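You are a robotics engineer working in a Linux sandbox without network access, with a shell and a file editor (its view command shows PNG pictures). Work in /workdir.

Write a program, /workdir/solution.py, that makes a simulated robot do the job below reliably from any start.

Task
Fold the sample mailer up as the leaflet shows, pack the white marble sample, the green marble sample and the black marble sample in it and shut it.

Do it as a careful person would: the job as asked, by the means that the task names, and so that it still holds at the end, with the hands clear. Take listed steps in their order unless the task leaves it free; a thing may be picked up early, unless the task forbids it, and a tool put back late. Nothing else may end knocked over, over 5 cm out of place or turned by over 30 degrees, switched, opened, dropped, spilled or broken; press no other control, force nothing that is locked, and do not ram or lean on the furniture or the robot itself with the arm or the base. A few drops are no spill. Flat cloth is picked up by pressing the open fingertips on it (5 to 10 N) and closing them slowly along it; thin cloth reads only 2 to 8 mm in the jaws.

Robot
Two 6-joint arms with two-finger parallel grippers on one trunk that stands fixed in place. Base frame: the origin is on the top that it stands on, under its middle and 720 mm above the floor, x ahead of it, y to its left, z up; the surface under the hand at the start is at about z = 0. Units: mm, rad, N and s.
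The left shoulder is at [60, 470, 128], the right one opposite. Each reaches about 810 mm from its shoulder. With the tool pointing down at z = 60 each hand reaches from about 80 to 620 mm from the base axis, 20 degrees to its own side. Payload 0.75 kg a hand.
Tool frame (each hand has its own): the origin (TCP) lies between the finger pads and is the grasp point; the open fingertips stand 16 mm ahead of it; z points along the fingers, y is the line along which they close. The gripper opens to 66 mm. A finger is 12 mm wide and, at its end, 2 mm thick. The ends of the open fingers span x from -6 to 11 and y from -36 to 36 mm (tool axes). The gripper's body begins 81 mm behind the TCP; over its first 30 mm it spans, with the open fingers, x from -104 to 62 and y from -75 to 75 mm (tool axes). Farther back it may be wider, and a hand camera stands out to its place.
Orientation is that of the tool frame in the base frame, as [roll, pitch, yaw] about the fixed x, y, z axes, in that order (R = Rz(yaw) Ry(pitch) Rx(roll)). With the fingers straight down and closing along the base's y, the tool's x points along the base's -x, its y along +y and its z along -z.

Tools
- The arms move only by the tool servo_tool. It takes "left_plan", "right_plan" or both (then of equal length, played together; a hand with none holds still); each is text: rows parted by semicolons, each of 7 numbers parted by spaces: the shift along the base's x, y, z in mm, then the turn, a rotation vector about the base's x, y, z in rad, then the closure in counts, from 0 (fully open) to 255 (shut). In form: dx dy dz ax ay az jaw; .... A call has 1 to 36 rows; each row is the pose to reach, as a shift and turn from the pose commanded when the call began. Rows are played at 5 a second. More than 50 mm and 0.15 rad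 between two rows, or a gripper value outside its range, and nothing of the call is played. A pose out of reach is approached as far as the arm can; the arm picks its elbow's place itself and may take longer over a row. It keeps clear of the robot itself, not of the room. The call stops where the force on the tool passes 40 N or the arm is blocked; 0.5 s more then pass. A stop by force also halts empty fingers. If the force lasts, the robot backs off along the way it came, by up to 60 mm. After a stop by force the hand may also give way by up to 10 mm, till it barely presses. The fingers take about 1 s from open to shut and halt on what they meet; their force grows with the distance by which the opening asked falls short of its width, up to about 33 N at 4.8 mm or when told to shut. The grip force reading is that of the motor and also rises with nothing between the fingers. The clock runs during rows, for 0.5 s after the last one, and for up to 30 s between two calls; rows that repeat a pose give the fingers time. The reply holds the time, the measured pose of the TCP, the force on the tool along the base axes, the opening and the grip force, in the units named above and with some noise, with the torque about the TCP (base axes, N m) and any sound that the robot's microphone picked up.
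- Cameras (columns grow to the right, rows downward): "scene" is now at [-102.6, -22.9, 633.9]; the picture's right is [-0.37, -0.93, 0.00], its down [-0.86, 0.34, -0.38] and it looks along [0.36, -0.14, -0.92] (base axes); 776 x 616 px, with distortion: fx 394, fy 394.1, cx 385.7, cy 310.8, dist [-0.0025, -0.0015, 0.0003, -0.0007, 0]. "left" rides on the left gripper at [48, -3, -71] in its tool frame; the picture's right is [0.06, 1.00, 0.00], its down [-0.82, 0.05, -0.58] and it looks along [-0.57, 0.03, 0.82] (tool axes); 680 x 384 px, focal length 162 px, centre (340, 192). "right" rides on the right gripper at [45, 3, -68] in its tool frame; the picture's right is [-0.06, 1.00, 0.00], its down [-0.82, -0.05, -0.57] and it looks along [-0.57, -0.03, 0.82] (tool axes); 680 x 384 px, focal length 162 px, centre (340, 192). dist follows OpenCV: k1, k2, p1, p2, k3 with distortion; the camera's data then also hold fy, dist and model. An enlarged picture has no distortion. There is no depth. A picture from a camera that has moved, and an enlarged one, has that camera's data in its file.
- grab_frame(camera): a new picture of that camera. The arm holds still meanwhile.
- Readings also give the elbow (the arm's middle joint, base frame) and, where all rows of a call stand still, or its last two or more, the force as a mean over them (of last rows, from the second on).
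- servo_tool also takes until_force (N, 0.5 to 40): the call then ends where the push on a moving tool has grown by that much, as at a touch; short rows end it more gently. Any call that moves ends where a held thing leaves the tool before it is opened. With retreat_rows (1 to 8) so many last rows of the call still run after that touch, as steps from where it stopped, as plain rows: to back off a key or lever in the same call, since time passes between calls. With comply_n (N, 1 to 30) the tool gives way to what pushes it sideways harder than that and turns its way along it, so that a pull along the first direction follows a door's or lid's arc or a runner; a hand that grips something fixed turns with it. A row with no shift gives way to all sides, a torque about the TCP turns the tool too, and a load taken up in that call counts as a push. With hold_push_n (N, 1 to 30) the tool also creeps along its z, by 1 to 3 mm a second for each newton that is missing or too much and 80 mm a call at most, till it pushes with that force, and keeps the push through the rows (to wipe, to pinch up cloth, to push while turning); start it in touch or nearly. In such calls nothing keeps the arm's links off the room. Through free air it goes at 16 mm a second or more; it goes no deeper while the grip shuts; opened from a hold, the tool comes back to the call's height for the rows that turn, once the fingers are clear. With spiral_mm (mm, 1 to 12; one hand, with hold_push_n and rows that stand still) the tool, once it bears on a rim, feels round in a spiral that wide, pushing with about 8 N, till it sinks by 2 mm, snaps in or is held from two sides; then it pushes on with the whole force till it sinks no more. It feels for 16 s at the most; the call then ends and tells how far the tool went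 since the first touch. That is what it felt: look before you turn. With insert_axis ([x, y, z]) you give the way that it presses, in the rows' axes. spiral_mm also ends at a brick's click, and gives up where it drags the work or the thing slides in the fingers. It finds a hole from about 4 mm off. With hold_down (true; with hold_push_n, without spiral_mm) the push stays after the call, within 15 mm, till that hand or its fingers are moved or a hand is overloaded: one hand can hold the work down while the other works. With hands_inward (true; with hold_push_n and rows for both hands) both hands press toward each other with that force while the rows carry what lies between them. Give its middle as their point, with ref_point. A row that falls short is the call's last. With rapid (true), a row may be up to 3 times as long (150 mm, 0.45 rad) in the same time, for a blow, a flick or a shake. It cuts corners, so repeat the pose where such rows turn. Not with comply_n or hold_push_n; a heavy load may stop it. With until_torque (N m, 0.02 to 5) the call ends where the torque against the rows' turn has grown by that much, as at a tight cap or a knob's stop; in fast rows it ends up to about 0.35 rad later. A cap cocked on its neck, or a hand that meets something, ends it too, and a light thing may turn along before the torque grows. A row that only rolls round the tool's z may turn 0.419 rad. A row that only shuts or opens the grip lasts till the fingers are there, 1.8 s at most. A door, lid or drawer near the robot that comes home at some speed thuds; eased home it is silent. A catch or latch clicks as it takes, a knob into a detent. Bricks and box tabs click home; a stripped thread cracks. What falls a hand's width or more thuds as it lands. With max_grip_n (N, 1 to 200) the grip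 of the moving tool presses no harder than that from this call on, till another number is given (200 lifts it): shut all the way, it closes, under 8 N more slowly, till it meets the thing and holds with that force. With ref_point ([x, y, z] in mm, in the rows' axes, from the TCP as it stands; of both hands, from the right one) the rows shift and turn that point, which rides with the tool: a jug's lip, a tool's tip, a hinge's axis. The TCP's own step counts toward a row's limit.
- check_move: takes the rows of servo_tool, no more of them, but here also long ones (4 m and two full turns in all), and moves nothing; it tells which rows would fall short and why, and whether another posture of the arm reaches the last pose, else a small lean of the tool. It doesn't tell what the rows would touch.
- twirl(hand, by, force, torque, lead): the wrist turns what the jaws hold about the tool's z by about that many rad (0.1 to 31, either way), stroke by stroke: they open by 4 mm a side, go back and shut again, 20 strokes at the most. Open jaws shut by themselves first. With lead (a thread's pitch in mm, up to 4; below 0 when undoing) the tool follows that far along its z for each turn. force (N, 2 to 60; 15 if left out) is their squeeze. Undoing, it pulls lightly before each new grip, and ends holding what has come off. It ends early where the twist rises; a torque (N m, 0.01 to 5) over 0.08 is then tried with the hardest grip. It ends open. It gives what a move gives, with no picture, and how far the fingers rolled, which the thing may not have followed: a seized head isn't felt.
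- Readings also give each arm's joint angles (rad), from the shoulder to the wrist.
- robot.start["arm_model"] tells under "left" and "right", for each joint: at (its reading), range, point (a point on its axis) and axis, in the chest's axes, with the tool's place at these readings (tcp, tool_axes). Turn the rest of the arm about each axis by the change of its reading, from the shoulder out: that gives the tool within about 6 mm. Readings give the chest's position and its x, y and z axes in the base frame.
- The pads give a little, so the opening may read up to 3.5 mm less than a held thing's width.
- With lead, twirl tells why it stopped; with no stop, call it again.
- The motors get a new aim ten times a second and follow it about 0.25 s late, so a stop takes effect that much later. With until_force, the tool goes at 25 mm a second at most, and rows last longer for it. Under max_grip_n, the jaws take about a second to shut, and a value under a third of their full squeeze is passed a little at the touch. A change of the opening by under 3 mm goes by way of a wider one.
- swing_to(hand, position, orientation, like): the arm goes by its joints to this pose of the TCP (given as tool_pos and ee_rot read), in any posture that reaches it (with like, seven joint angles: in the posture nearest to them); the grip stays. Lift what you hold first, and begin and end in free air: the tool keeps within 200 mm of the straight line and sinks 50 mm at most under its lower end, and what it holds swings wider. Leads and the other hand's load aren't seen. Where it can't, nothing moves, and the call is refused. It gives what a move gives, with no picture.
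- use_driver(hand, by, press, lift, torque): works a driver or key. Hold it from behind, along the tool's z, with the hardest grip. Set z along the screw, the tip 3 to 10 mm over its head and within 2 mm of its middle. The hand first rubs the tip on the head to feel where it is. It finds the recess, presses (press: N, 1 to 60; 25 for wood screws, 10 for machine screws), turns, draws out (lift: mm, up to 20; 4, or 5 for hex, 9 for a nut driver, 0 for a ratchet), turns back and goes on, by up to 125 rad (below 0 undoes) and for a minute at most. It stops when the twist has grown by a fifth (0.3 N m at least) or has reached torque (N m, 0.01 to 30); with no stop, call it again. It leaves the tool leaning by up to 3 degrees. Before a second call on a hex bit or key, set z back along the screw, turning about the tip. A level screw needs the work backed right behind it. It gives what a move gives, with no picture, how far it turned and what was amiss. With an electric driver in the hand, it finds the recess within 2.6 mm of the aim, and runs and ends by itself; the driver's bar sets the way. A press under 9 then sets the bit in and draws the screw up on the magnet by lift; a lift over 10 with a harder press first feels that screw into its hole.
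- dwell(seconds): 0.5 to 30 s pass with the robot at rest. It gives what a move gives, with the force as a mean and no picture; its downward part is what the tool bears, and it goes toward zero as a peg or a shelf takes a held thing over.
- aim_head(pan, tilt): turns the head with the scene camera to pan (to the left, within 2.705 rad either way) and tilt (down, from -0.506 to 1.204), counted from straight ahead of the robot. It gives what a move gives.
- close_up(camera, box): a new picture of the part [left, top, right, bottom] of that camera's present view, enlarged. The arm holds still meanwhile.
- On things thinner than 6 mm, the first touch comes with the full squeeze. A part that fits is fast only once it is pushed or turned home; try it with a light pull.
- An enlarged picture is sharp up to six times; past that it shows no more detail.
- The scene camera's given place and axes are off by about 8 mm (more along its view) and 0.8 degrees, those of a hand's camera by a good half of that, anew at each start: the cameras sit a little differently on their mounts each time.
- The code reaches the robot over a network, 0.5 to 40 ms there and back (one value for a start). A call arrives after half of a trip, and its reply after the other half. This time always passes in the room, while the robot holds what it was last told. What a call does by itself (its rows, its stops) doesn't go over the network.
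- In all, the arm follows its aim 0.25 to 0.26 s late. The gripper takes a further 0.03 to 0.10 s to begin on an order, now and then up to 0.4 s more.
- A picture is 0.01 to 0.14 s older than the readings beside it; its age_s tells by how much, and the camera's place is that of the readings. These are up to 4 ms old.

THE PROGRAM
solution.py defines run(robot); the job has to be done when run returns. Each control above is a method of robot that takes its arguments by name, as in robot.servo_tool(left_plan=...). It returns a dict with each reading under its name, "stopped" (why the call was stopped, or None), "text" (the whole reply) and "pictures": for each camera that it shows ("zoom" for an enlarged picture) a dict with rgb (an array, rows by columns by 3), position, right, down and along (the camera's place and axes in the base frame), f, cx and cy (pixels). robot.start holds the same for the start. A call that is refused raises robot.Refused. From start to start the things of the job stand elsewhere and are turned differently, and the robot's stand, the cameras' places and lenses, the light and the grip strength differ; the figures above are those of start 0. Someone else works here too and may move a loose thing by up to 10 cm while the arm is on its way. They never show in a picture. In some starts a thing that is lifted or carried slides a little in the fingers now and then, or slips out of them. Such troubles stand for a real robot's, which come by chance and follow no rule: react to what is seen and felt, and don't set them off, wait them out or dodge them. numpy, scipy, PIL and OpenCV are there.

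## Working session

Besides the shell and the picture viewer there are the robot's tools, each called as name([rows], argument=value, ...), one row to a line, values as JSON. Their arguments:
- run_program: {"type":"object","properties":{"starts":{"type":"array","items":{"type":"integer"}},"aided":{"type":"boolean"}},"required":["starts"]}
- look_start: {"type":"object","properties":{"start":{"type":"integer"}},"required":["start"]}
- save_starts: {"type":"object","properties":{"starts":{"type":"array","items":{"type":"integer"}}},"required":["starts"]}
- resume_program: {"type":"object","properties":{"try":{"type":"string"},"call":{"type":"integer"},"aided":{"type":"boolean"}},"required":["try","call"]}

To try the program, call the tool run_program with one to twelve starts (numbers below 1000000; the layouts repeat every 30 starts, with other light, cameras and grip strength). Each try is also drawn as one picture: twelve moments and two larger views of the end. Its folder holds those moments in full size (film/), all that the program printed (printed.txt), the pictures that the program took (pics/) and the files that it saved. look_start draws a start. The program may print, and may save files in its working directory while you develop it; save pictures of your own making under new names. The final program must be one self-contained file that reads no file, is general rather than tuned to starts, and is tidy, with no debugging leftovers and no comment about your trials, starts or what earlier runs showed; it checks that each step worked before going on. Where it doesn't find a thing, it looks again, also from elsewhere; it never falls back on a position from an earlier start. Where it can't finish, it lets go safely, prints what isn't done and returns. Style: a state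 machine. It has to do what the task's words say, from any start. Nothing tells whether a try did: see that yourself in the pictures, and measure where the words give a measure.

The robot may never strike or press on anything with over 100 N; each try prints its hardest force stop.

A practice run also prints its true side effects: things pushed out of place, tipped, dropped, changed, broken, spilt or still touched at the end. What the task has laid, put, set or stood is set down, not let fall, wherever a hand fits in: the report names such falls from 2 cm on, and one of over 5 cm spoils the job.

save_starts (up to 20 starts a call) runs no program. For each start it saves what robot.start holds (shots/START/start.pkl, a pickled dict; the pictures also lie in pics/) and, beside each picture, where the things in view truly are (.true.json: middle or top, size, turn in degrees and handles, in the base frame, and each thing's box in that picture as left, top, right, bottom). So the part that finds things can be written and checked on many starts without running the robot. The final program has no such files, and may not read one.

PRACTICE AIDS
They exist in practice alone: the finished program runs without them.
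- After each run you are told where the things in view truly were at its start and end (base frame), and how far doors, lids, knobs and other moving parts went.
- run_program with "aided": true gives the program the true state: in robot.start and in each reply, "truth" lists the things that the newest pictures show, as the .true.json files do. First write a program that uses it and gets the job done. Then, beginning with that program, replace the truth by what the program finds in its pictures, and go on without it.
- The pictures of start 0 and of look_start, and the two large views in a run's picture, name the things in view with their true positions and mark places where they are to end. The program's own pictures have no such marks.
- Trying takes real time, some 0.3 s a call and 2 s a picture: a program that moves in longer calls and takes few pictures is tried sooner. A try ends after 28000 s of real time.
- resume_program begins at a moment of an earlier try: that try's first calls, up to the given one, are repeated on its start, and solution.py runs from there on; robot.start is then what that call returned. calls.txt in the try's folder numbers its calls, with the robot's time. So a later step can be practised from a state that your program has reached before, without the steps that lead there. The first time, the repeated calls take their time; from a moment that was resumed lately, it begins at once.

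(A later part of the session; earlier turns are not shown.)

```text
truly, at the start (base frame, mm): sample mailer middle [168.0, -285.0, 2.0], turned -120.0 degrees; marble sample middle [126.0, 27.0, 8.0], turned -102.0 degrees; sample mailer inside top [171.0, -287.0, 3.0], turned -120.0 degrees; marble sample middle [237.0, 30.0, 8.0], turned -53.0 degrees; marble sample middle [353.0, 13.0, 8.0], turned 2.0 degrees; tumbler barrel middle [415.0, 425.0, 50.0], turned -90.0 degrees; thumb nut middle [395.0, 315.0, 8.0], turned 90.0 degrees; barrel lid middle [295.0, 315.0, 13.0], turned -90.0 degrees; tumbler frame middle [365.0, 663.0, 48.0], turned -90.0 degrees; leaflet middle [628.0, 640.0, 133.0], turned -90.0 degrees; sample mailer tuck flap middle [384.0, -410.0, 2.0], turned to -0.0 degrees (shut 90.0, open 0.0); sample mailer lid middle [315.0, -370.0, 2.0], turned to -0.0 degrees (shut 90.0, open 0.0); sample mailer right lid wing middle [267.0, -455.0, 2.0], turned to 0.0 degrees (shut 90.0, open 0.0); sample mailer left lid wing middle [365.0, -285.0, 2.0], turned to 0.0 degrees (shut 90.0, open 0.0); sample mailer back wall middle [242.0, -328.0, 2.0], turned to -0.0 degrees (shut 90.0, open 0.0); sample mailer right back ear middle [186.0, -422.0, 2.0], turned to 0.0 degrees (shut 90.0, open 0.0)
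truly, at the end (base frame, mm): sample mailer middle [206.0, 1.0, 2.0], turned -89.0 degrees; sample mailer inside top [210.0, 1.0, 3.0], turned -89.0 degrees; barrel lid middle [295.0, 315.0, 13.0], turned -90.0 degrees; tumbler barrel middle [415.0, 425.0, 50.0], turned -90.0 degrees; bearing block middle [240.0, 585.0, 14.0], turned -93.0 degrees; thumb nut middle [395.0, 315.0, 8.0], turned 90.0 degrees; bearing block middle [240.0, 645.0, 14.0], turned -80.0 degrees; sample mailer left wall top middle [203.0, 86.0, 60.0], turned to 81.6 degrees (shut 90.0, open 0.0); sample mailer left outer wall middle [203.0, 90.0, 31.0], turned to 89.6 degrees (shut 90.0, open 0.0); sample mailer left inner wall middle [204.0, 83.0, 32.0], turned to 97.6 degrees (shut 90.0, open 0.0); sample mailer left front ear middle [172.0, 85.0, 30.0], turned to 89.5 degrees (shut 90.0, open 0.0); bearing block middle [240.0, 705.0, 14.0], turned -98.0 degrees; sample mailer left lid wing middle [207.0, 74.0, 36.0], turned to 101.3 degrees (shut 90.0, open 0.0); tumbler frame middle [365.0, 663.0, 48.0], turned -90.0 degrees; sample mailer right wall top middle [208.0, -84.0, 60.0], turned to 81.8 degrees (shut 90.0, open 0.0); sample mailer right outer wall middle [208.0, -87.0, 31.0], turned to 89.6 degrees (shut 90.0, open 0.0)
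truly, parts that move: sample mailer tuck flap turns from 90 (shut) to 0 (open) degrees: -0 at the start, -6.9 to 108.9 on the way, 85.3 at the end; sample mailer lid turns from 90 (shut) to 0 (open) degrees: -0 at the start, -0.4 to 94 on the way, 93.9 at the end; sample mailer right lid wing turns from 90 (shut) to 0 (open) degrees: 0 at the start, -2.2 to 166.1 on the way, 99.4 at the end; sample mailer left lid wing turns from 90 (shut) to 0 (open) degrees: 0 at the start, -1.9 to 169.9 on the way, 101.3 at the end; sample mailer back wall turns from 90 (shut) to 0 (open) degrees: -0 at the start, -0 to 145.2 on the way, 88.5 at the end; sample mailer right back ear turns from 90 (shut) to 0 (open) degrees: 0 at the start, -20 to 131.8 on the way, 89.5 at the end; sample mailer left back ear turns from 90 (shut) to 0 (open) degrees: 0 at the start, -20 to 131.6 on the way, 89.5 at the end; sample mailer right outer wall turns from 90 (shut) to 0 (open) degrees: -0 at the start, -0.9 to 90 on the way, 89.6 at the end
The mailer is folded, packed and shut.

start 144: the program ran to its end; ended at 1214 s after 724 calls; force stops 0; side effects: none; picture: runs/066_start144/film.png
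truly, at the start (base frame, mm): sample mailer middle [64.0, -270.0, 2.0], turned -108.0 degrees; marble sample middle [246.0, -31.0, 8.0], turned 180.0 degrees; sample mailer inside top [68.0, -271.0, 3.0], turned -108.0 degrees; marble sample middle [326.0, 21.0, 8.0], turned 91.0 degrees; marble sample middle [285.0, 112.0, 8.0], turned -38.0 degrees; tumbler barrel middle [415.0, 425.0, 50.0], turned -90.0 degrees; sample mailer tuck flap middle [302.0, -346.0, 2.0], turned to -0.0 degrees (shut 90.0, open 0.0); sample mailer lid middle [225.0, -322.0, 2.0], turned to -0.0 degrees (shut 90.0, open 0.0); thumb nut middle [395.0, 315.0, 8.0], turned 90.0 degrees; sample mailer left lid wing middle [256.0, -228.0, 2.0], turned to 0.0 degrees (shut 90.0, open 0.0); sample mailer right lid wing middle [196.0, -416.0, 2.0], turned to 0.0 degrees (shut 90.0, open 0.0); barrel lid middle [295.0, 315.0, 13.0], turned -90.0 degrees; leaflet middle [565.0, -251.0, 133.0], turned -85.0 degrees; bearing block middle [240.0, 585.0, 14.0], turned -93.0 degrees; sample mailer back wall middle [146.0, -296.0, 2.0], turned to -0.0 degrees (shut 90.0, open 0.0); tumbler frame middle [365.0, 663.0, 48.0], turned -90.0 degrees
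truly, at the end (base frame, mm): sample mailer middle [204.0, 3.0, 2.0], turned -90.0 degrees; sample mailer inside top [208.0, 3.0, 3.0], turned -90.0 degrees; barrel lid middle [295.0, 315.0, 13.0], turned -90.0 degrees; tumbler barrel middle [415.0, 425.0, 50.0], turned -90.0 degrees; thumb nut middle [395.0, 315.0, 8.0], turned 90.0 degrees; bearing block middle [240.0, 585.0, 14.0], turned -93.0 degrees; bearing block middle [240.0, 645.0, 14.0], turned -80.0 degrees; sample mailer left wall top middle [204.0, 88.0, 60.0], turned to 80.7 degrees (shut 90.0, open 0.0); sample mailer left outer wall middle [204.0, 91.0, 31.0], turned to 89.6 degrees (shut 90.0, open 0.0); leaflet middle [565.0, -251.0, 133.0], turned -85.0 degrees; sample mailer left inner wall middle [204.0, 84.0, 32.0], turned to 98.5 degrees (shut 90.0, open 0.0); bearing block middle [240.0, 705.0, 14.0], turned -98.0 degrees; sample mailer left front ear middle [172.0, 88.0, 30.0], turned to 89.5 degrees (shut 90.0, open 0.0); sample mailer left lid wing middle [207.0, 76.0, 36.0], turned to 100.0 degrees (shut 90.0, open 0.0); tumbler frame middle [365.0, 663.0, 48.0], turned -90.0 degrees; sample mailer right wall top middle [204.0, -82.0, 60.0], turned to 82.1 degrees (shut 90.0, open 0.0)
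truly, parts that move: sample mailer tuck flap turns from 90 (shut) to 0 (open) degrees: -0 at the start, -8.1 to 116.2 on the way, 85.2 at the end; sample mailer lid turns from 90 (shut) to 0 (open) degrees: -0 at the start, -0.2 to 94.1 on the way, 94 at the end; sample mailer left lid wing turns from 90 (shut) to 0 (open) degrees: 0 at the start, -2.7 to 169 on the way, 100 at the end; sample mailer right lid wing turns from 90 (shut) to 0 (open) degrees: 0 at the start, -3.1 to 170.2 on the way, 101.3 at the end; sample mailer back wall turns from 90 (shut) to 0 (open) degrees: -0 at the start, -0.1 to 143.6 on the way, 88.4 at the end; sample mailer right back ear turns from 90 (shut) to 0 (open) degrees: 0 at the start, -15.9 to 130.8 on the way, 89.5 at the end; sample mailer left inner wall turns from 90 (shut) to 0 (open) degrees: 0 at the start, 0 to 109.4 on the way, 98.5 at the end; sample mailer left wall top turns from 90 (shut) to 0 (open) degrees: 0 at the start, -0.3 to 92.7 on the way, 80.7 at the end
The mailer is folded, packed and shut.

start 145: the program ran to its end; ended at 1255 s after 755 calls; force stops 0; side effects: none; picture: runs/066_start145/film.png
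truly, at the start (base frame, mm): sample mailer middle [18.0, -180.0, 2.0], turned -116.0 degrees; marble sample middle [190.0, -102.0, 8.0], turned 125.0 degrees; sample mailer inside top [22.0, -182.0, 3.0], turned -116.0 degrees; marble sample middle [326.0, -115.0, 8.0], turned -7.0 degrees; marble sample middle [124.0, 56.0, 8.0], turned 19.0 degrees; tumbler barrel middle [365.0, 375.0, 50.0], turned -90.0 degrees; leaflet middle [579.0, 590.0, 133.0], turned -90.0 degrees; tumbler frame middle [315.0, 613.0, 48.0], turned -90.0 degrees; thumb nut middle [345.0, 265.0, 8.0], turned 90.0 degrees; bearing block middle [190.0, 535.0, 14.0], turned -93.0 degrees; barrel lid middle [245.0, 265.0, 13.0], turned -90.0 degrees; sample mailer tuck flap middle [243.0, -288.0, 2.0], turned to -0.0 degrees (shut 90.0, open 0.0); leaflet middle [504.0, -223.0, 133.0], turned -90.0 degrees; sample mailer lid middle [171.0, -253.0, 2.0], turned to 0.0 degrees (shut 90.0, open 0.0); sample mailer left lid wing middle [214.0, -165.0, 2.0], turned to -0.0 degrees (shut 90.0, open 0.0); sample mailer right lid wing middle [129.0, -342.0, 2.0], turned to 0.0 degrees (shut 90.0, open 0.0)
truly, at the end (base frame, mm): sample mailer middle [194.0, -5.0, 2.0], turned -87.0 degrees; sample mailer inside top [198.0, -5.0, 3.0], turned -87.0 degrees; tumbler barrel middle [365.0, 375.0, 50.0], turned -90.0 degrees; barrel lid middle [245.0, 265.0, 13.0], turned -90.0 degrees; bearing block middle [190.0, 535.0, 14.0], turned -93.0 degrees; thumb nut middle [345.0, 265.0, 8.0], turned 90.0 degrees; bearing block middle [190.0, 595.0, 14.0], turned -80.0 degrees; tumbler frame middle [315.0, 613.0, 48.0], turned -90.0 degrees; bearing block middle [190.0, 655.0, 14.0], turned -98.0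 degrees; leaflet middle [507.0, -223.0, 133.0], turned -91.0 degrees; sample mailer left wall top middle [189.0, 80.0, 60.0], turned to 82.4 degrees (shut 90.0, open 0.0); sample mailer left outer wall middle [189.0, 83.0, 31.0], turned to 89.5 degrees (shut 90.0, open 0.0); sample mailer left inner wall middle [190.0, 76.0, 32.0], turned to 96.8 degrees (shut 90.0, open 0.0); bearing block middle [190.0, 715.0, 14.0], turned -85.0 degrees; sample mailer left front ear middle [157.0, 78.0, 30.0], turned to 89.5 degrees (shut 90.0, open 0.0); sample mailer left lid wing middle [194.0, 68.0, 36.0], turned to 101.0 degrees (shut 90.0, open 0.0)
truly, parts that move: sample mailer tuck flap turns from 90 (shut) to 0 (open) degrees: -0 at the start, -8.1 to 111.6 on the way, 84.7 at the end; sample mailer lid turns from 90 (shut) to 0 (open) degrees: 0 at the start, -0.2 to 94.5 on the way, 94.4 at the end; sample mailer left lid wing turns from 90 (shut) to 0 (open) degrees: -0 at the start, -2.5 to 170.9 on the way, 101 at the end; sample mailer right lid wing turns from 90 (shut) to 0 (open) degrees: 0 at the start, -2.4 to 164.9 on the way, 97.7 at the end; sample mailer back wall turns from 90 (shut) to 0 (open) degrees: -0 at the start, -0 to 148.6 on the way, 88 at the end; sample mailer right back ear turns from 90 (shut) to 0 (open) degrees: 0 at the start, -28.5 to 128.1 on the way, 89.5 at the end; sample mailer left inner wall turns from 90 (shut) to 0 (open) degrees: 0 at the start, 0 to 109.4 on the way, 96.8 at the end; sample mailer left wall top turns from 90 (shut) to 0 (open) degrees: 0 at the start, -0.3 to 92.8 on the way, 82.4 at the end
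The mailer is folded, packed and shut.

start 146: the program ran to its end; ended at 1191 s after 713 calls; force stops 0; side effects: none; picture: runs/066_start146/film.png
truly, at the start (base frame, mm): sample mailer middle [214.0, -334.0, 2.0], turned -107.0 degrees; marble sample middle [316.0, -27.0, 8.0], turned 152.0 degrees; sample mailer inside top [218.0, -336.0, 3.0], turned -107.0 degrees; marble sample middle [200.0, -2.0, 8.0], turned -118.0 degrees; marble sample middle [387.0, -120.0, 8.0], turned -122.0 degrees; tumbler barrel middle [415.0, 425.0, 50.0], turned -90.0 degrees; thumb nut middle [395.0, 315.0, 8.0], turned 90.0 degrees; barrel lid middle [295.0, 315.0, 13.0], turned -90.0 degrees; tumbler frame middle [365.0, 663.0, 48.0], turned -90.0 degrees; leaflet middle [629.0, 640.0, 133.0], turned -90.0 degrees; sample mailer back wall middle [296.0, -359.0, 2.0], turned to -0.0 degrees (shut 90.0, open 0.0); sample mailer left back ear middle [327.0, -254.0, 2.0], turned to 0.0 degrees (shut 90.0, open 0.0); sample mailer left outer wall middle [248.0, -222.0, 2.0], turned to -0.0 degrees (shut 90.0, open 0.0); sample mailer lid middle [376.0, -384.0, 2.0], turned to -0.0 degrees (shut 90.0, open 0.0); sample mailer left wall top middle [258.0, -191.0, 2.0], turned to 0.0 degrees (shut 90.0, open 0.0); sample mailer left lid wing middle [406.0, -290.0, 2.0], turned to 0.0 degrees (shut 90.0, open 0.0)
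truly, at the end (base frame, mm): sample mailer middle [222.0, 4.0, 2.0], turned -88.0 degrees; sample mailer inside top [226.0, 4.0, 3.0], turned -88.0 degrees; barrel lid middle [295.0, 315.0, 13.0], turned -90.0 degrees; tumbler barrel middle [415.0, 425.0, 50.0], turned -90.0 degrees; bearing block middle [240.0, 585.0, 14.0], turned -93.0 degrees; thumb nut middle [395.0, 315.0, 8.0], turned 90.0 degrees; bearing block middle [240.0, 645.0, 14.0], turned -80.0 degrees; sample mailer left wall top middle [219.0, 89.0, 60.0], turned to 81.1 degrees (shut 90.0, open 0.0); sample mailer left outer wall middle [219.0, 93.0, 31.0], turned to 89.6 degrees (shut 90.0, open 0.0); bearing block middle [240.0, 705.0, 14.0], turned -98.0 degrees; sample mailer left inner wall middle [219.0, 86.0, 32.0], turned to 98.1 degrees (shut 90.0, open 0.0); sample mailer left front ear middle [186.0, 88.0, 30.0], turned to 89.5 degrees (shut 90.0, open 0.0); sample mailer left lid wing middle [223.0, 78.0, 36.0], turned to 98.7 degrees (shut 90.0, open 0.0); tumbler frame middle [365.0, 663.0, 48.0], turned -90.0 degrees; sample mailer right wall top middle [226.0, -81.0, 60.0], turned to 83.3 degrees (shut 90.0, open 0.0); sample mailer right outer wall middle [226.0, -84.0, 31.0], turned to 89.5 degrees (shut 90.0, open 0.0)
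truly, parts that move: sample mailer back wall turns from 90 (shut) to 0 (open) degrees: -0 at the start, -0.1 to 145.9 on the way, 87.9 at the end; sample mailer left back ear turns from 90 (shut) to 0 (open) degrees: 0 at the start, -21.9 to 129.9 on the way, 89.5 at the end; sample mailer left outer wall turns from 90 (shut) to 0 (open) degrees: -0 at the start, -0 to 90 on the way, 89.6 at the end; sample mailer lid turns from 90 (shut) to 0 (open) degrees: -0 at the start, -0.1 to 94.6 on the way, 94.5 at the end; sample mailer left wall top turns from 90 (shut) to 0 (open) degrees: 0 at the start, -0.2 to 93.5 on the way, 81.1 at the end; sample mailer left lid wing turns from 90 (shut) to 0 (open) degrees: 0 at the start, -3.7 to 167.9 on the way, 98.7 at the end; sample mailer front wall turns from 90 (shut) to 0 (open) degrees: 0 at the start, 0 to 150.3 on the way, 88.2 at the end; sample mailer right back ear turns from 90 (shut) to 0 (open) degrees: 0 at the start, -21.9 to 132 on the way, 89.5 at the end
The mailer is folded, packed and shut.

start 147: the program ran to its end; ended at 1238 s after 752 calls; force stops 0; side effects: none; picture: runs/066_start147/film.png
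truly, at the start (base frame, mm): sample mailer middle [138.0, -288.0, 2.0], turned -102.0 degrees; marble sample middle [315.0, -81.0, 8.0], turned -42.0 degrees; sample mailer inside top [142.0, -289.0, 3.0], turned -102.0 degrees; marble sample middle [421.0, -93.0, 8.0], turned 71.0 degrees; marble sample middle [200.0, 53.0, 8.0], turned 173.0 degrees; tumbler barrel middle [415.0, 425.0, 50.0], turned -90.0 degrees; thumb nut middle [395.0, 315.0, 8.0], turned 90.0 degrees; barrel lid middle [295.0, 315.0, 13.0], turned -90.0 degrees; tumbler frame middle [365.0, 663.0, 48.0], turned -90.0 degrees; leaflet middle [628.0, 640.0, 133.0], turned -90.0 degrees; sample mailer right lid wing middle [283.0, -420.0, 2.0], turned to 0.0 degrees (shut 90.0, open 0.0); sample mailer lid middle [304.0, -324.0, 2.0], turned to -0.0 degrees (shut 90.0, open 0.0); sample mailer right back ear middle [197.0, -413.0, 2.0], turned to 0.0 degrees (shut 90.0, open 0.0); sample mailer back wall middle [222.0, -306.0, 2.0], turned to -0.0 degrees (shut 90.0, open 0.0); sample mailer tuck flap middle [382.0, -341.0, 2.0], turned to -0.0 degrees (shut 90.0, open 0.0); sample mailer right outer wall middle [113.0, -402.0, 2.0], turned to -0.0 degrees (shut 90.0, open 0.0)
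truly, at the end (base frame, mm): sample mailer middle [192.0, 5.0, 2.0], turned -88.0 degrees; sample mailer inside top [196.0, 5.0, 3.0], turned -88.0 degrees; barrel lid middle [295.0, 315.0, 13.0], turned -90.0 degrees; tumbler barrel middle [415.0, 425.0, 50.0], turned -90.0 degrees; bearing block middle [240.0, 585.0, 14.0], turned -93.0 degrees; thumb nut middle [395.0, 315.0, 8.0], turned 90.0 degrees; bearing block middle [240.0, 645.0, 14.0], turned -80.0 degrees; sample mailer left wall top middle [189.0, 91.0, 60.0], turned to 81.6 degrees (shut 90.0, open 0.0); bearing block middle [240.0, 705.0, 14.0], turned -98.0 degrees; sample mailer left outer wall middle [189.0, 94.0, 31.0], turned to 89.6 degrees (shut 90.0, open 0.0); tumbler frame middle [365.0, 663.0, 48.0], turned -90.0 degrees; sample mailer left inner wall middle [189.0, 87.0, 32.0], turned to 97.6 degrees (shut 90.0, open 0.0); sample mailer left front ear middle [156.0, 89.0, 30.0], turned to 89.5 degrees (shut 90.0, open 0.0); sample mailer left lid wing middle [193.0, 78.0, 36.0], turned to 100.9 degrees (shut 90.0, open 0.0); sample mailer right wall top middle [195.0, -80.0, 60.0], turned to 82.3 degrees (shut 90.0, open 0.0); sample mailer right outer wall middle [195.0, -83.0, 31.0], turned to 89.5 degrees (shut 90.0, open 0.0)
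truly, parts that move: sample mailer right lid wing turns from 90 (shut) to 0 (open) degrees: 0 at the start, -2 to 166.9 on the way, 99.3 at the end; sample mailer lid turns from 90 (shut) to 0 (open) degrees: -0 at the start, -0.1 to 94.5 on the way, 94.5 at the end; sample mailer right back ear turns from 90 (shut) to 0 (open) degrees: 0 at the start, -27.3 to 118.5 on the way, 89.5 at the end; sample mailer back wall turns from 90 (shut) to 0 (open) degrees: -0 at the start, -0.1 to 147.9 on the way, 87.9 at the end; sample mailer tuck flap turns from 90 (shut) to 0 (open) degrees: -0 at the start, -6.5 to 111.5 on the way, 84.6 at the end; sample mailer right outer wall turns from 90 (shut) to 0 (open) degrees: -0 at the start, -0.1 to 90.3 on the way, 89.5 at the end; sample mailer left lid wing turns from 90 (shut) to 0 (open) degrees: 0 at the start, -6 to 170.9 on the way, 100.9 at the end; sample mailer left back ear turns from 90 (shut) to 0 (open) degrees: 0 at the start, -27.3 to 128.4 on the way, 89.5 at the end
The mailer is folded, packed and shut.

start 149: the program ran to its end; ended at 1259 s after 760 calls; force stops 0; side effects: none; picture: runs/066_start149/film.png
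truly, at the start (base frame, mm): sample mailer middle [56.0, -273.0, 2.0], turned -98.0 degrees; marble sample middle [264.0, -23.0, 8.0], turned -92.0 degrees; sample mailer inside top [59.0, -274.0, 3.0], turned -98.0 degrees; marble sample middle [400.0, -10.0, 8.0], turned -176.0 degrees; marble sample middle [221.0, 112.0, 8.0], turned -149.0 degrees; leaflet middle [510.0, -277.0, 133.0], turned -85.0 degrees; sample mailer tuck flap middle [303.0, -308.0, 2.0], turned to -0.0 degrees (shut 90.0, open 0.0); sample mailer right lid wing middle [211.0, -394.0, 2.0], turned to 0.0 degrees (shut 90.0, open 0.0); sample mailer left lid wing middle [238.0, -200.0, 2.0], turned to 0.0 degrees (shut 90.0, open 0.0); sample mailer left back ear middle [154.0, -176.0, 2.0], turned to 0.0 degrees (shut 90.0, open 0.0); sample mailer left inner wall middle [81.0, -93.0, 2.0], turned to 0.0 degrees (shut 90.0, open 0.0); sample mailer lid middle [223.0, -297.0, 2.0], turned to -0.0 degrees (shut 90.0, open 0.0); sample mailer left wall top middle [76.0, -125.0, 2.0], turned to 0.0 degrees (shut 90.0, open 0.0); sample mailer left outer wall middle [72.0, -157.0, 2.0], turned to -0.0 degrees (shut 90.0, open 0.0); sample mailer right back ear middle [124.0, -394.0, 2.0], turned to 0.0 degrees (shut 90.0, open 0.0); sample mailer back wall middle [140.0, -285.0, 2.0], turned to -0.0 degrees (shut 90.0, open 0.0)
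truly, at the end (base frame, mm): sample mailer middle [217.0, 0.0, 2.0], turned -90.0 degrees; sample mailer inside top [221.0, 0.0, 3.0], turned -90.0 degrees; barrel lid middle [295.0, 315.0, 13.0], turned -90.0 degrees; tumbler barrel middle [415.0, 425.0, 50.0], turned -90.0 degrees; thumb nut middle [395.0, 315.0, 8.0], turned 90.0 degrees; bearing block middle [240.0, 585.0, 14.0], turned -93.0 degrees; leaflet middle [510.0, -277.0, 133.0], turned -85.0 degrees; bearing block middle [240.0, 645.0, 14.0], turned -80.0 degrees; sample mailer left wall top middle [217.0, 85.0, 60.0], turned to 79.0 degrees (shut 90.0, open 0.0); sample mailer left outer wall middle [217.0, 89.0, 31.0], turned to 89.6 degrees (shut 90.0, open 0.0); bearing block middle [240.0, 705.0, 14.0], turned -98.0 degrees; sample mailer left inner wall middle [217.0, 82.0, 32.0], turned to 100.2 degrees (shut 90.0, open 0.0); sample mailer left front ear middle [183.0, 85.0, 31.0], turned to 89.5 degrees (shut 90.0, open 0.0); tumbler frame middle [365.0, 663.0, 48.0], turned -90.0 degrees; sample mailer left lid wing middle [217.0, 74.0, 36.0], turned to 99.2 degrees (shut 90.0, open 0.0); sample mailer right wall top middle [218.0, -85.0, 60.0], turned to 81.3 degrees (shut 90.0, open 0.0)
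truly, parts that move: sample mailer tuck flap turns from 90 (shut) to 0 (open) degrees: -0 at the start, -5.6 to 114.4 on the way, 88.1 at the end; sample mailer right lid wing turns from 90 (shut) to 0 (open) degrees: 0 at the start, -2.7 to 166.5 on the way, 99.1 at the end; sample mailer left lid wing turns from 90 (shut) to 0 (open) degrees: 0 at the start, -4.3 to 170 on the way, 99.2 at the end; sample mailer left back ear turns from 90 (shut) to 0 (open) degrees: 0 at the start, -22 to 126.4 on the way, 89.5 at the end; sample mailer left inner wall turns from 90 (shut) to 0 (open) degrees: 0 at the start, 0 to 110 on the way, 100.2 at the end; sample mailer lid turns from 90 (shut) to 0 (open) degrees: -0 at the start, -0.7 to 91.3 on the way, 91.3 at the end; sample mailer left wall top turns from 90 (shut) to 0 (open) degrees: 0 at the start, -0.3 to 89.9 on the way, 79 at the end; sample mailer left outer wall turns from 90 (shut) to 0 (open) degrees: -0 at the start, -0.1 to 90.2 on the way, 89.6 at the end
The mailer is folded, packed and shut.
```

```bash
cd /workdir; dev/S 066 | cut -c1-150; awk -F'[# ]' '$2>=400' runs/066_start141/log.txt | grep -v "^#[0-9]* t[0-9]* !!" | cut -c1-170 | head -70; grep "!!" runs/066_start141/log.txt | cut -c1-260 | head -5
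```

```text
130 l=94 bw=88 tf=85 llw=100 rlw=100 [(4, -44), (2, -2), (3, 43)] | seen l=88 t=90 | F 1 M 0
132 l=94 bw=88 tf=85 llw=99 rlw=100 [(4, -43), (2, -1), (4, 41)] | seen l=91 t=87 | F 2 M 0
136 l=94 bw=89 tf=86 llw=100 rlw=99 [(7, -45), (3, -1), (6, 43)] | seen l=92 t=90 | F 1 M 0
140 l=94 bw=88 tf=85 llw=100 rlw=100 [(5, -45), (4, 0), (5, 42)] | seen l=89 t=84 | F 1 M 0
141 l=1 bw=88 tf=1 llw=None rlw=None [(-60, 244), (-123, 252), (-183, 261)] | seen b=89 ro=46 | F 18 M 0
142 l=93 bw=89 tf=86 llw=99 rlw=99 [(5, -47), (3, -2), (2, 42)] | seen l=88 t=85 | F 8 M 0
143 l=94 bw=88 tf=85 llw=101 rlw=99 [(4, -43), (3, 1), (2, 44)] | seen l=88 t=87 | F 0 M 0
144 l=94 bw=88 tf=85 llw=100 rlw=101 [(5, -46), (3, 0), (3, 41)] | seen l=88 t=81 | F 1 M 0
145 l=94 bw=88 tf=85 llw=101 rlw=98 [(-1, -47), (-2, -1), (-2, 41)] | seen l=87 t=81 | F 2 M 1
146 l=94 bw=88 tf=85 llw=99 rlw=99 [(4, -44), (-1, -1), (-1, 43)] | seen l=88 t=89 | F 0 M 0
147 l=94 bw=88 tf=85 llw=101 rlw=99 [(7, -44), (4, -1), (8, 38)] | seen l=89 t=79 | F 1 M 0
149 l=91 bw=91 tf=88 llw=99 rlw=99 [(5, -42), (1, -1), (3, 41)] | seen l=89 t=83 | F 1 M 0
#408 t613    wait bend_ear:1580<ears:1562 lfe=136 fw=87 bw=77 rfe=-33
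#411 t618   look (219.2 -4.4 0.8) bare 0 lfe=73
#411 t618      true (214.0 0.0 1.0) bw=77 fw=87 lfe=79 rbe=-7 rfe=-33
#420 t636    wait bend_ear:1580<ears:1562 lbe=129 fw=87 lfe=79 bw=77 rfe=-33
#424 t650 STATE ears cpu 37
#425 t650   look (218.9 -2.3 0.9) bare 0 b=77 lfe=73 lbe=74 rfe=-36 rbe=-6
#425 t650      true (215.0 1.0 1.0) 
#443 t685    wait bend_ear:1580<ears:1562 rfe=135 fw=87 lfe=79 bw=76 lbe=75
#446 t690   look (218.7 1.3 0.5) bare 16 rfe=79
#446 t690      true (214.0 3.0 1.0) bw=76 fw=87 lbe=75 lfe=79 rfe=78
#454 t708    wait bend_ear:1580<ears:1562 rbe=132 fw=87 lfe=79 rfe=78 bw=75 lbe=75
#458 t721 STATE ears cpu 39
#459 t721   look (217.9 0.1 0.8) bare 0 b=75 lfe=73 lbe=76 rfe=79 rbe=75
#459 t721      true (214.0 2.0 1.0) 
#459 t721 STATE side_walls cpu 39
#460 t721   look (218.0 0.3 0.7) bare 0 b=75 lo=-1 lt=-0 li=0 ro=-1 rt=-1 ri=5
#460 t721      true (214.0 2.0 1.0) 
#475 t749    wait raise_side:1674<side_walls:1599 lfe=79 fw=89 rfe=90 row=91 rbe=91 lbe=74
#479 t761 STATE side_walls cpu 40
#480 t761   look (218.7 1.0 0.4) bare 0 b=74 lo=-2 lt=6 li=-1 ro=44 rt=2 ri=5
#480 t761      true (214.0 3.0 1.0) lwt=1 riw=1 rwt=1
#486 t775   look (187.7 2.6 1.4) bare 0 b=79 ro=44
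#486 t775      true (183.0 4.0 2.0) bw=75 fw=90 l=2 lbe=74 lfe=79 low=1 lwt=1 rbe=77 tf=13
#488 t778   look (187.9 2.9 1.7) bare 0 b=88 ro=41
#488 t778      true (183.0 4.0 2.0) bw=87 fw=90 l=2 lbe=74 lfe=79 low=1 lwt=1 rbe=83 tf=3
#540 t877 STATE side_walls cpu 43
#541 t877   look (189.9 2.6 1.6) bare 0 b=81 lo=-1 lt=5 li=-4 ro=49 rt=57 ri=56
#541 t877      true (186.0 4.0 2.0) lbe=74 low=1 lwt=1
#550 t896 STATE side_walls cpu 44
#551 t896   look (220.7 -4.1 -0.4) bare 0 b=80 lo=-1 lt=4 li=-2 ro=44 rt=52 ri=59
#551 t896      true (216.0 -2.0 0.0) rwt=58
#560 t912   look (215.7 -2.1 0.3) bare 0 b=87 ro=44
#560 t912      true (211.0 0.0 1.0) bw=86 fw=90 l=1 lbe=74 lfe=79 rbe=82 riw=54 tf=3
#562 t914   look (216.2 -1.7 0.7) bare 0 b=90 ro=44
#562 t914      true (212.0 0.0 1.0) bw=89 fw=90 l=1 lbe=74 lfe=79 rbe=85 riw=54
#568 t927 FAILED roll_side:1686<side_walls:1605 a hand was stopped: the right hand fell short
#575 t937 FAILED let_go:1248 a hand was stopped: the right hand fell short
#576 t938 FAILED let_go:1248 a hand was stopped: the right hand fell short
#577 t938 FAILED let_go:1248 a hand was stopped: the right hand fell short
#578 t941 STATE side_walls cpu 46
#579 t941   look (213.6 13.1 1.7) bare 3 b=83 lo=-4 lt=7 li=-1 ro=50 rt=51 ri=62
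#579 t941      true (209.0 15.0 2.0) lbe=74 lfe=79
#585 t954   look (210.0 12.4 2.3) bare 0 b=87 ro=47
#585 t954      true (205.0 14.0 3.0) bw=86 fw=89 l=1 lbe=74 lfe=78 rbe=83 riw=54 tf=3
#589 t965 FAILED roll_side:1686<side_walls:1605 a hand was stopped: the right hand fell short
#596 t975 FAILED let_go:1248 a hand was stopped: the right hand fell short
#597 t976 FAILED let_go:1248 a hand was stopped: the right hand fell short
#598 t977 FAILED let_go:1248 a hand was stopped: the right hand fell short
#599 t980 STATE side_walls cpu 48
#600 t980   look (207.2 24.5 3.6) bare 0 b=83 lo=-2 lt=1 li=0 ro=50 rt=58 ri=62
#600 t980      true (203.0 26.0 4.0) lbe=74 lfe=78
#607 t998 STATE side_walls cpu 49
#608 t998   look (220.6 -3.2 0.2) bare 0 b=81 lo=-2 lt=1 li=3 ro=44 rt=53 ri=60
#608 t998      true (216.0 -1.0 1.0) rwt=58
#615 t1012   look (217.3 -3.8 0.8) bare 0 b=87 ro=43
#615 t1012      true (213.0 -2.0 1.0) bw=86 fw=90 l=2 lbe=74 lfe=78 rbe=82 riw=54 tf=3
#618 t1022 FAILED roll_side:1686<side_walls:1605 a hand was stopped: the right hand fell short
#625 t1033 FAILED let_go:1248 a hand was stopped: the right hand fell short
#626 t1033 FAILED let_go:1248 a hand was stopped: the right hand fell short
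#627 t1034 FAILED let_go:1248 a hand was stopped: the right hand fell short
#628 t1037 STATE side_walls cpu 50
#629 t1037   look (218.2 10.2 3.1) bare 0 b=83 lo=-2 lt=1 li=4 ro=51 rt=62 ri=53
#629 t1037      true (213.0 13.0 4.0) lbe=74 lfe=78 low=1
#635 t1050   look (213.2 11.8 4.0) bare 0 b=87 ro=47
#635 t1050      true (208.0 13.0 4.0) bw=85 fw=89 l=1 lbe=74 lfe=78 low=1 rbe=82 riw=54 tf=4
#637 t1052   look (213.3 12.2 4.3) bare 0 b=89 ro=46
#637 t1052      true (208.0 13.0 5.0) bw=88 fw=89 l=1 lbe=74 lfe=78 low=1 rbe=85 riw=54 tf=1
#641 t1063 FAILED roll_side:1686<side_walls:1605 a hand was stopped: the right hand fell short
#648 t1073 FAILED let_go:1248 a hand was stopped: the right hand fell short
#649 t1074 FAILED let_go:1248 a hand was stopped: the right hand fell short
#503 t811 !! lock_side:1700<side_walls:1608 stopped in row 8 (right hand): the held thing left the tool; the commanded pose is now the measured one
#568 t927 !! roll_side:1686<side_walls:1605 right hand out of reach, approached as far as the arm can: row 11 (row 11: joint 6 at its end (1 is at the shoulder); short by 4.0 mm and 0.035 rad)
#575 t937 !! let_go:1248 right hand out of reach, approached as far as the arm can: row 1 (row 1: joint 6 at its end (1 is at the shoulder); short by 24.0 mm and 0.017 rad)
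#576 t938 !! let_go:1248 right hand out of reach, approached as far as the arm can: row 1 (row 1: joint 6 at its end (1 is at the shoulder); short by 36.0 mm and 0.0 rad)
#577 t938 !! let_go:1248 right hand out of reach, approached as far as the arm can: row 1 (row 1: joint 6 at its end (1 is at the shoulder); short by 36.0 mm and 0.017 rad)
```

```bash
cd /workdir; grep -h "FAILED" runs/066_start142/log.txt | cut -c1-170; grep STATE runs/066_start142/log.txt | cut -d' ' -f1,4 | xargs; for d in runs/066*; do grep " grey" $d/log.txt | awk '{print $4}' | xargs; done
```

```text
#13 t19 FAILED pick:1324<park:1375<clear_table:1413 the cameras do not agree on the white sample
#38 t47 FAILED set_down:1350<park:1382<clear_table:1413 a hand was stopped: the left hand fell short
#82 t96 FAILED set_down:1350<park:1382<clear_table:1413 a hand was stopped: the left hand fell short
#121 t141 FAILED set_down:1350<park:1382<clear_table:1413 a hand was stopped: the left hand fell short
#163 t188 FAILED set_down:1350<park:1382<clear_table:1413 a hand was stopped: the left hand fell short
#209 t239 FAILED set_down:1350<park:1382<clear_table:1413 a hand was stopped: the left hand fell short
#354 t417 FAILED slide:1299<fetch_blank:1425 a hand was stopped: stopped in row 4 (right hand): the force on the tool passed its limit at 41 N (the readings are from afte
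#484 t604 FAILED front_wall:1465 a hand was stopped: stopped in row 10 (left hand): the force on the tool passed its limit at 40 N (the readings are from after the stop);
#0 survey #8 clear_table #13 clear_table #57 clear_table #97 clear_table #137 clear_table #182 clear_table #228 clear_table #257 clear_table #287 clear_table #317 clear_table #318 fetch_blank #337 fetch_blank #364 fetch_blank #387 fetch_blank #401 fetch_blank #402 calibrate_arms #442 find_room #444 fetch_blank #460 fetch_blank #461 front_wall #494 front_wall #515 front_wall #535 front_wall #536 back_wall #580 back_wall #600 back_wall #601 turn_mailer #620 turn_mailer #635 turn_mailer #636 ears #677 ears #713 ears #714 side_walls #734 side_walls #778 side_walls #786 side_walls #832 side_walls #833 pack #865 pack #899 pack #931 pack #933 close_up_samples #949 close_up_samples #952 tuck_flap #971 tuck_flap #972 lid #1017 lid
0 2801 5573 8204 0 0
0 2702 5474 8021 0 0
0 2642 5432 7967 0 0
0 2702 5407 7902 0 0

0 2684 5445 7940 0 0
0 2734 5510 7945 0 0
0 2720 5530 8084 0 0
0 2648 5366 7868 0 0
0 2788 5488 8050 0 0
0 2678 5386 7913 0 0
0 2747 5569 8100 0 0
```

```bash
cd /workdir; awk -F'[# ]' '$2>=486 && $2<=540' runs/066_start141/trace.txt | cut -c1-150 | sed 's/<side_walls:[0-9]*//' | head -42; echo; awk -F'[# ]' '$2>=562 && $2<=570' runs/066_start141/trace.txt | cut -c1-150 | sed 's/<side_walls:[0-9]*//'; ls runs/066_start141/pics | grep png | sed -n '/^5[0-9][0-9]/,$p' | head -12 | xargs
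```

```text
#486 t775 look:1259<grip_tuck_flap:1653 close_up
#487 t778 grip_tuck_flap:1652 | l [ 56.6  48.  191.1] e[2.1 2.3 2.1] F[ 3. -4. 11.] g1.9
#488 t778 look:1259<grip_tuck_flap:1653 close_up
#489 t785 roll_side:1690 | r [  -5.5 -254.    86. ] e[-0.5  1.3 -1.4] F[-0.  0.  1.] g0.0
#490 t786 roll_side:1690 | r [ -15. -235.   70.] e[ 0.   1.1 -0.9] F[0. 0. 2.] g0.0
#491 t787 roll_side:1690 | r [ -15. -235.   70.] e[ 0.3  0.5 -1.2] F[ 0.  1. -0.] g0.0
#492 t788 roll_side:1690 | r [ -15. -235.   70.] e[-0.3  0.9 -0.1] F[ 1.  3. -0.] g0.0
#493 t792 roll_side:1691 | r [ -15.  -121.9   95.1] e[ 0.4 -0.6 -2. ] F[-1. -3. -1.] g65.8
#494 t796 roll_side:1693 | r [-15.  -72.   29.9] e[1.8 2.7 1.3] F[-1. -2.  4.] g48.1
#495 t798 free_tuck_flap:1658 | l [ 56.6  47.4 191.1] e[ 1.5 -0.1  0.4] F[-1.  1. -1.] g50.2
#496 t800 free_tuck_flap:1659 | l [-23.4 157.4 131.1] e[1.6 0.6 2. ] F[ 2. -2.  0.] g50.2
#497 t802 grip_front_wall:1626 | l [-61.6  61.8  82.1] e[ 0.1  1.1 -1.3] F[-0. -0.  2.] g40.1
#498 t803 grip_front_wall:1626 | l [-61.6  61.8  82.1] e[ 0.1  1.  -1.4] F[-0.  3. -0.] g40.1
#499 t804 grip_front_wall:1626 | l [-61.6  61.8  82.1] e[-1.1 -0.7  1.4] F[ 0. -0. -2.] g40.1
#500 t805 grip_front_wall:1626 | l [-61.6  61.8  82.1] e[ 1.  -1.4  2.2] F[ 1. -1. -0.] g40.1
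#501 t807 grip_front_wall:1627 | l [-61.6  48.   34. ] e[ 0.9 -0.  -0.2] F[ 0. -1.  1.] g40.1
#502 t809 grip_front_wall:1628 | l [-56.6  48.   34. ] e[-0.4 -1.  -0.8] F[-1.  3. -0.] g2.3
#504 t812 lock_side:1700 | l [-56.6  48.   34. ] e[ 0.4 -1.   0.9] F[-1.  3.  0.] g2.3 | r [-15.  -79.8  20.8] e[4.2 2.7 2.9] F[ 1. -6
#504 t812 lock_side:1700 | r [-15.  -79.8  20.8] e[4.2 2.7 2.9] F[ 1. -6. -1.] g27.6
#505 t815 lock_side:1703 | r [-15. -85.  20.] e[4.5 3.8 5.1] F[2. 1. 1.] g20.5
#506 t816 lock_side:1704 | r [-15. -85.  20.] e[3.6 3.3 4.9] F[ 1. -3.  4.] g20.1
#507 t818 lock_side:1705 | r [-15. -85.  20.] e[3.6 3.2 4.8] F[ 1. -1.  5.] g20.6
#508 t820 lock_side:1706 | r [-15. -85.  16.] e[3.2 3.9 3.8] F[ 2.  2. 15.] g21.6
#509 t821 lock_side:1707 | r [-15. -85.  18.] e[2.6 2.5 2.9] F[ 2.  1. -2.] g21.6
#510 t823 lock_side:1703 | r [-15. -85.  20.] e[2.7 2.  2.2] F[-0. -6. -0.] g19.6
#511 t824 lock_side:1704 | r [-15. -85.  20.] e[3.1 1.8 2.7] F[ 1. -7.  0.] g19.4
#512 t826 lock_side:1705 | r [-15. -85.  20.] e[3.2 2.1 2.5] F[ 2. -1.  2.] g19.4
#513 t828 lock_side:1706 | r [-15. -85.  16.] e[2.4 2.5 1.5] F[ 1.  2. 12.] g20.5
#514 t830 lock_side:1707 | r [-15. -85.  18.] e[4.2 3.2 5.2] F[ 2. -3. -0.] g19.5
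#515 t832 lock_side:1703 | r [-15. -85.  20.] e[3.9 2.1 3.1] F[ 1. -2.  4.] g16.6
#516 t834 lock_side:1704 | r [-15. -85.  20.] e[4.8 1.4 3.6] F[ 1. -1.  2.] g18.2
#517 t835 lock_side:1705 | r [-15. -85.  20.] e[4.8 1.3 3.6] F[0. 0. 2.] g18.2
#518 t837 lock_side:1706 | r [-15. -85.  16.] e[3.3 2.2 1.2] F[ 1.  3. 13.] g19.4
#519 t839 lock_side:1707 | r [-15. -85.  18.] e[1.2 2.9 4.7] F[ 2. -3. -3.] g20.6
#520 t841 lock_side:1703 | r [-15. -85.  20.] e[2.3 1.9 2.7] F[-0. -1.  3.] g16.5
#521 t842 lock_side:1704 | r [-15. -85.  20.] e[1.1 2.3 2.3] F[ 1. -3.  0.] g21.7
#522 t844 lock_side:1705 | r [-15. -85.  20.] e[1.1 1.8 2. ] F[ 0. -2.  3.] g18.7
#523 t846 lock_side:1706 | r [-15. -85.  16.] e[0.9 2.3 0.4] F[ 1.  1. 11.] g19.8
#524 t848 lock_side:1707 | r [-15. -85.  18.] e[2.  3.4 4.8] F[ 0. -4.  0.] g21.4
#525 t849 lock_side:1703 | r [-15. -85.  20.] e[2.1 2.1 2.5] F[-0. -3.  4.] g17.0
#526 t850 lock_side:1704 | r [-15. -85.  20.] e[2.1 2.1 2.4] F[1. 0. 4.] g17.8
#527 t852 lock_side:1705 | r [-15. -85.  20.] e[2.1 2.2 2.3] F[ 1. -1.  4.] g17.5

#562 t914 look:1259<grip_tuck_flap:1653 close_up
#563 t921 roll_side:1685 | r [ -10.9 -157.8   97.8] e[ 1.2 -2.2  0.8] F[ 1. -0.  0.] g65.7
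#564 t922 roll_side:1685 | r [ -15.  -142.4   50.6] e[ 1.3 -0.5  2.5] F[ 1. -0.  1.] g65.7
#565 t923 roll_side:1685 | r [ -15.  -142.4   50.6] e[ 2.  -0.7  0.5] F[ 1. -0.  0.] g65.7
#566 t924 roll_side:1685 | r [ -15.  -142.4   50.6] e[-0.2  0.8  1.5] F[-0.  0.  1.] g65.7
#567 t924 roll_side:1685 | r [ -15.  -142.4   50.6] e[ 0.9 -0.3  0.1] F[ 0. -0.  1.] g65.7
#568 t927 roll_side:1686 | r [-13.7 -84.6  60.8] e[0. 0. 0.] F[-1. -3.  0.] g66.1
#569 t928 let_go:1248 | l [ 53.2  49.  191. ] e[-1.   3.1 -2.6] F[ 1. -1. -2.] g20.2
#570 t929 let_go:1248 | l [ 52.9  79.1 242.9] e[-1.4  0.8  0.8] F[-1. -0. -2.] g20.2
502_left.png 503_right.png 508_zoom.png 509_zoom.png 524_left.png 525_right.png 530_zoom.png 536_zoom.png 538_zoom.png 594_zoom.png 604_zoom.png 613_zoom.png
```

```bash
cd /workdir; awk -F'[# ]' '$2>=8 && $2<=85' runs/066_start142/log.txt | cut -c1-250 | head -24; awk -F'[# ]' '$2>=28 && $2<=56' runs/066_start142/trace.txt | cut -c1-150 | head -16
```

```text
#8 t5   samples green 0.95 (302.4 -90.5 95.8) white 0.94 (107.1 59.3 89.9) black 0.89 (216.4 23.3 131.6) black 0.64 (65.0 372.9 1.1) white 0.61 (485.4 -5.6 90.8) black 0.59 (25.7 373.2 -1.3) white 0.58 (563.2 15.8 0.9)
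#8 t5      true (123.0 72.0 -91.0) (320.0 -77.0 -84.0) (233.0 37.0 -48.0)
#8 t5 STATE clear_table cpu 3
#9 t5   samples green 0.95 (302.5 -90.4 96.2) white 0.94 (107.3 59.0 89.8) black 0.88 (216.2 23.9 132.2) black 0.64 (65.7 373.0 2.2) white 0.61 (485.2 -5.7 90.8) black 0.59 (22.2 373.4 -1.6) white 0.57 (563.2 15.9 1.3)
#9 t5      true (123.0 72.0 -91.0) (320.0 -77.0 -84.0) (233.0 37.0 -48.0)
#11 t14   samples white 0.89 (129.0 74.4 86.3) white 0.89 (128.9 74.7 86.6) black 0.85 (42.1 28.5 86.2)
#11 t14      true (123.0 72.0 -91.0) (320.0 -77.0 -84.0) (233.0 37.0 -48.0)
#13 t19   samples green 0.95 (302.6 -90.3 96.1) white 0.94 (107.2 59.1 90.2) black 0.88 (216.5 23.5 131.8) white 0.61 (485.4 -5.5 90.6) black 0.61 (66.4 372.6 1.2) black 0.59 (25.4 373.3 -1.1) white 0.57 (563.2 16.0 0.5)
#13 t19      true (123.0 72.0 -91.0) (320.0 -77.0 -84.0) (233.0 37.0 -48.0)
#13 t19 FAILED pick:1324<park:1375<clear_table:1413 the cameras do not agree on the white sample
#13 t19 STATE clear_table cpu 6
#14 t19   samples green 0.95 (302.3 -90.5 95.9) white 0.94 (107.3 59.0 89.8) black 0.89 (216.5 23.6 132.2) black 0.64 (24.2 373.0 0.0) black 0.64 (63.1 372.6 0.6) white 0.61 (485.4 -5.5 90.6) white 0.57 (563.2 15.9 1.3)
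#14 t19      true (123.0 72.0 -91.0) (320.0 -77.0 -84.0) (233.0 37.0 -48.0)
#16 t26   samples white 0.89 (105.2 60.5 87.0)
#16 t26      true (123.0 72.0 -91.0) (320.0 -77.0 -84.0) (233.0 37.0 -48.0)
#18 t27   samples white 0.88 (105.6 57.2 86.7) black 0.77 (40.0 15.5 65.9)
#18 t27      true (123.0 72.0 -91.0) (320.0 -77.0 -84.0) (233.0 37.0 -48.0)
#31 t42 !! set_down:1348<park:1382<clear_table:1413 left hand out of reach, approached as far as the arm can: row 1 (row 1: the arm would meet the robot's body; short by 3.0 mm and 0.0 rad)
#32 t42 !! set_down:1348<park:1382<clear_table:1413 left hand out of reach, approached as far as the arm can: row 1 (row 1: the arm would meet the robot's body; short by 4.0 mm and 0.0 rad)
#33 t43 !! set_down:1350<park:1382<clear_table:1413 left hand out of reach, approached as far as the arm can: row 1 (row 1: the arm would meet the robot's body; short by 8.0 mm and 0.0 rad)
#34 t44 !! set_down:1350<park:1382<clear_table:1413 left hand out of reach, approached as far as the arm can: row 1 (row 1: the arm would meet the robot's body; short by 9.0 mm and 0.0 rad)
#35 t44 !! set_down:1350<park:1382<clear_table:1413 left hand out of reach, approached as far as the arm can: row 1 (row 1: the arm would meet the robot's body; short by 12.0 mm and 0.0 rad)
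#36 t45 !! set_down:1350<park:1382<clear_table:1413 left hand out of reach, approached as far as the arm can: row 1 (row 1: the arm would meet the robot's body; short by 13.0 mm and 0.0 rad)
#37 t46 !! set_down:1350<park:1382<clear_table:1413 left hand out of reach, approached as far as the arm can: row 1 (row 1: the arm would meet the robot's body; short by 17.0 mm and 0.0 rad)
#28 t39 set_down:1345<park:1382<clear_table:1413 | l [-58.4 526.7  42. ] e[ 3.1 -0.2  1.1] F[-0. -2. -1.] g34.4
#29 t40 set_down:1347<park:1382<clear_table:1413 | l [-58.4 526.7  17. ] e[ 1.7 -0.7  3. ] F[1. 0. 0.] g34.4
#30 t41 set_down:1348<park:1382<clear_table:1413 | l [-58.4 526.7  17. ] e[ 1.6 -0.6  2.7] F[ 1. -1.  1.] g34.4
#31 t42 set_down:1348<park:1382<clear_table:1413 | l [-58.4 526.7  17. ] e[ 1.7 -0.5  2.6] F[-0. -0.  1.] g34.4
#32 t42 set_down:1348<park:1382<clear_table:1413 | l [-58.4 526.7  17. ] e[ 1.7 -0.4  2.5] F[0. 0. 0.] g34.4
#33 t43 set_down:1350<park:1382<clear_table:1413 | l [-58.4 526.7  14.5] e[ 1.7 -0.4  4.7] F[ 1. -1.  1.] g34.4
#34 t44 set_down:1350<park:1382<clear_table:1413 | l [-58.4 526.7  12. ] e[ 1.8 -0.3  7. ] F[ 1. -1.  0.] g34.4
#35 t44 set_down:1350<park:1382<clear_table:1413 | l [-58.4 526.7   9.5] e[ 1.8 -0.2  9.4] F[ 1. -0.  1.] g34.4
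#36 t45 set_down:1350<park:1382<clear_table:1413 | l [-58.4 526.7   7. ] e[ 1.8 -0.1 11.8] F[ 1. -0.  1.] g34.4
#37 t46 set_down:1350<park:1382<clear_table:1413 | l [-58.4 526.7   4.5] e[ 1.8 -0.  14.2] F[-0. -1.  1.] g34.4
#38 t47 set_down:1350<park:1382<clear_table:1413 | l [-56.5 526.8  18.7] e[0. 0. 0.] F[ 1. -0. -0.] g34.4
#39 t49 set_down:1345<let_go:1248 | l [ 67.1 325.   95. ] e[-0.3  4.5 -5.3] F[-1.  2. -1.] g34.4
#40 t51 set_down:1347<let_go:1248 | l [ 67.1 325.   17. ] e[ 1.6  2.2 -1.3] F[ 1. -1.  2.] g34.4
#41 t52 set_down:1348<let_go:1248 | l [ 67.1 325.   17. ] e[-0.6  1.1 -0.4] F[ 0. -2. -2.] g34.4
#42 t52 set_down:1348<let_go:1248 | l [ 67.1 325.   17. ] e[-1.1  0.8 -0.5] F[ 0.  3. -0.] g34.4
#43 t53 set_down:1348<let_go:1248 | l [ 67.1 325.   17. ] e[ 0.7  0.7 -1.2] F[-0.  4. -1.] g34.4
```

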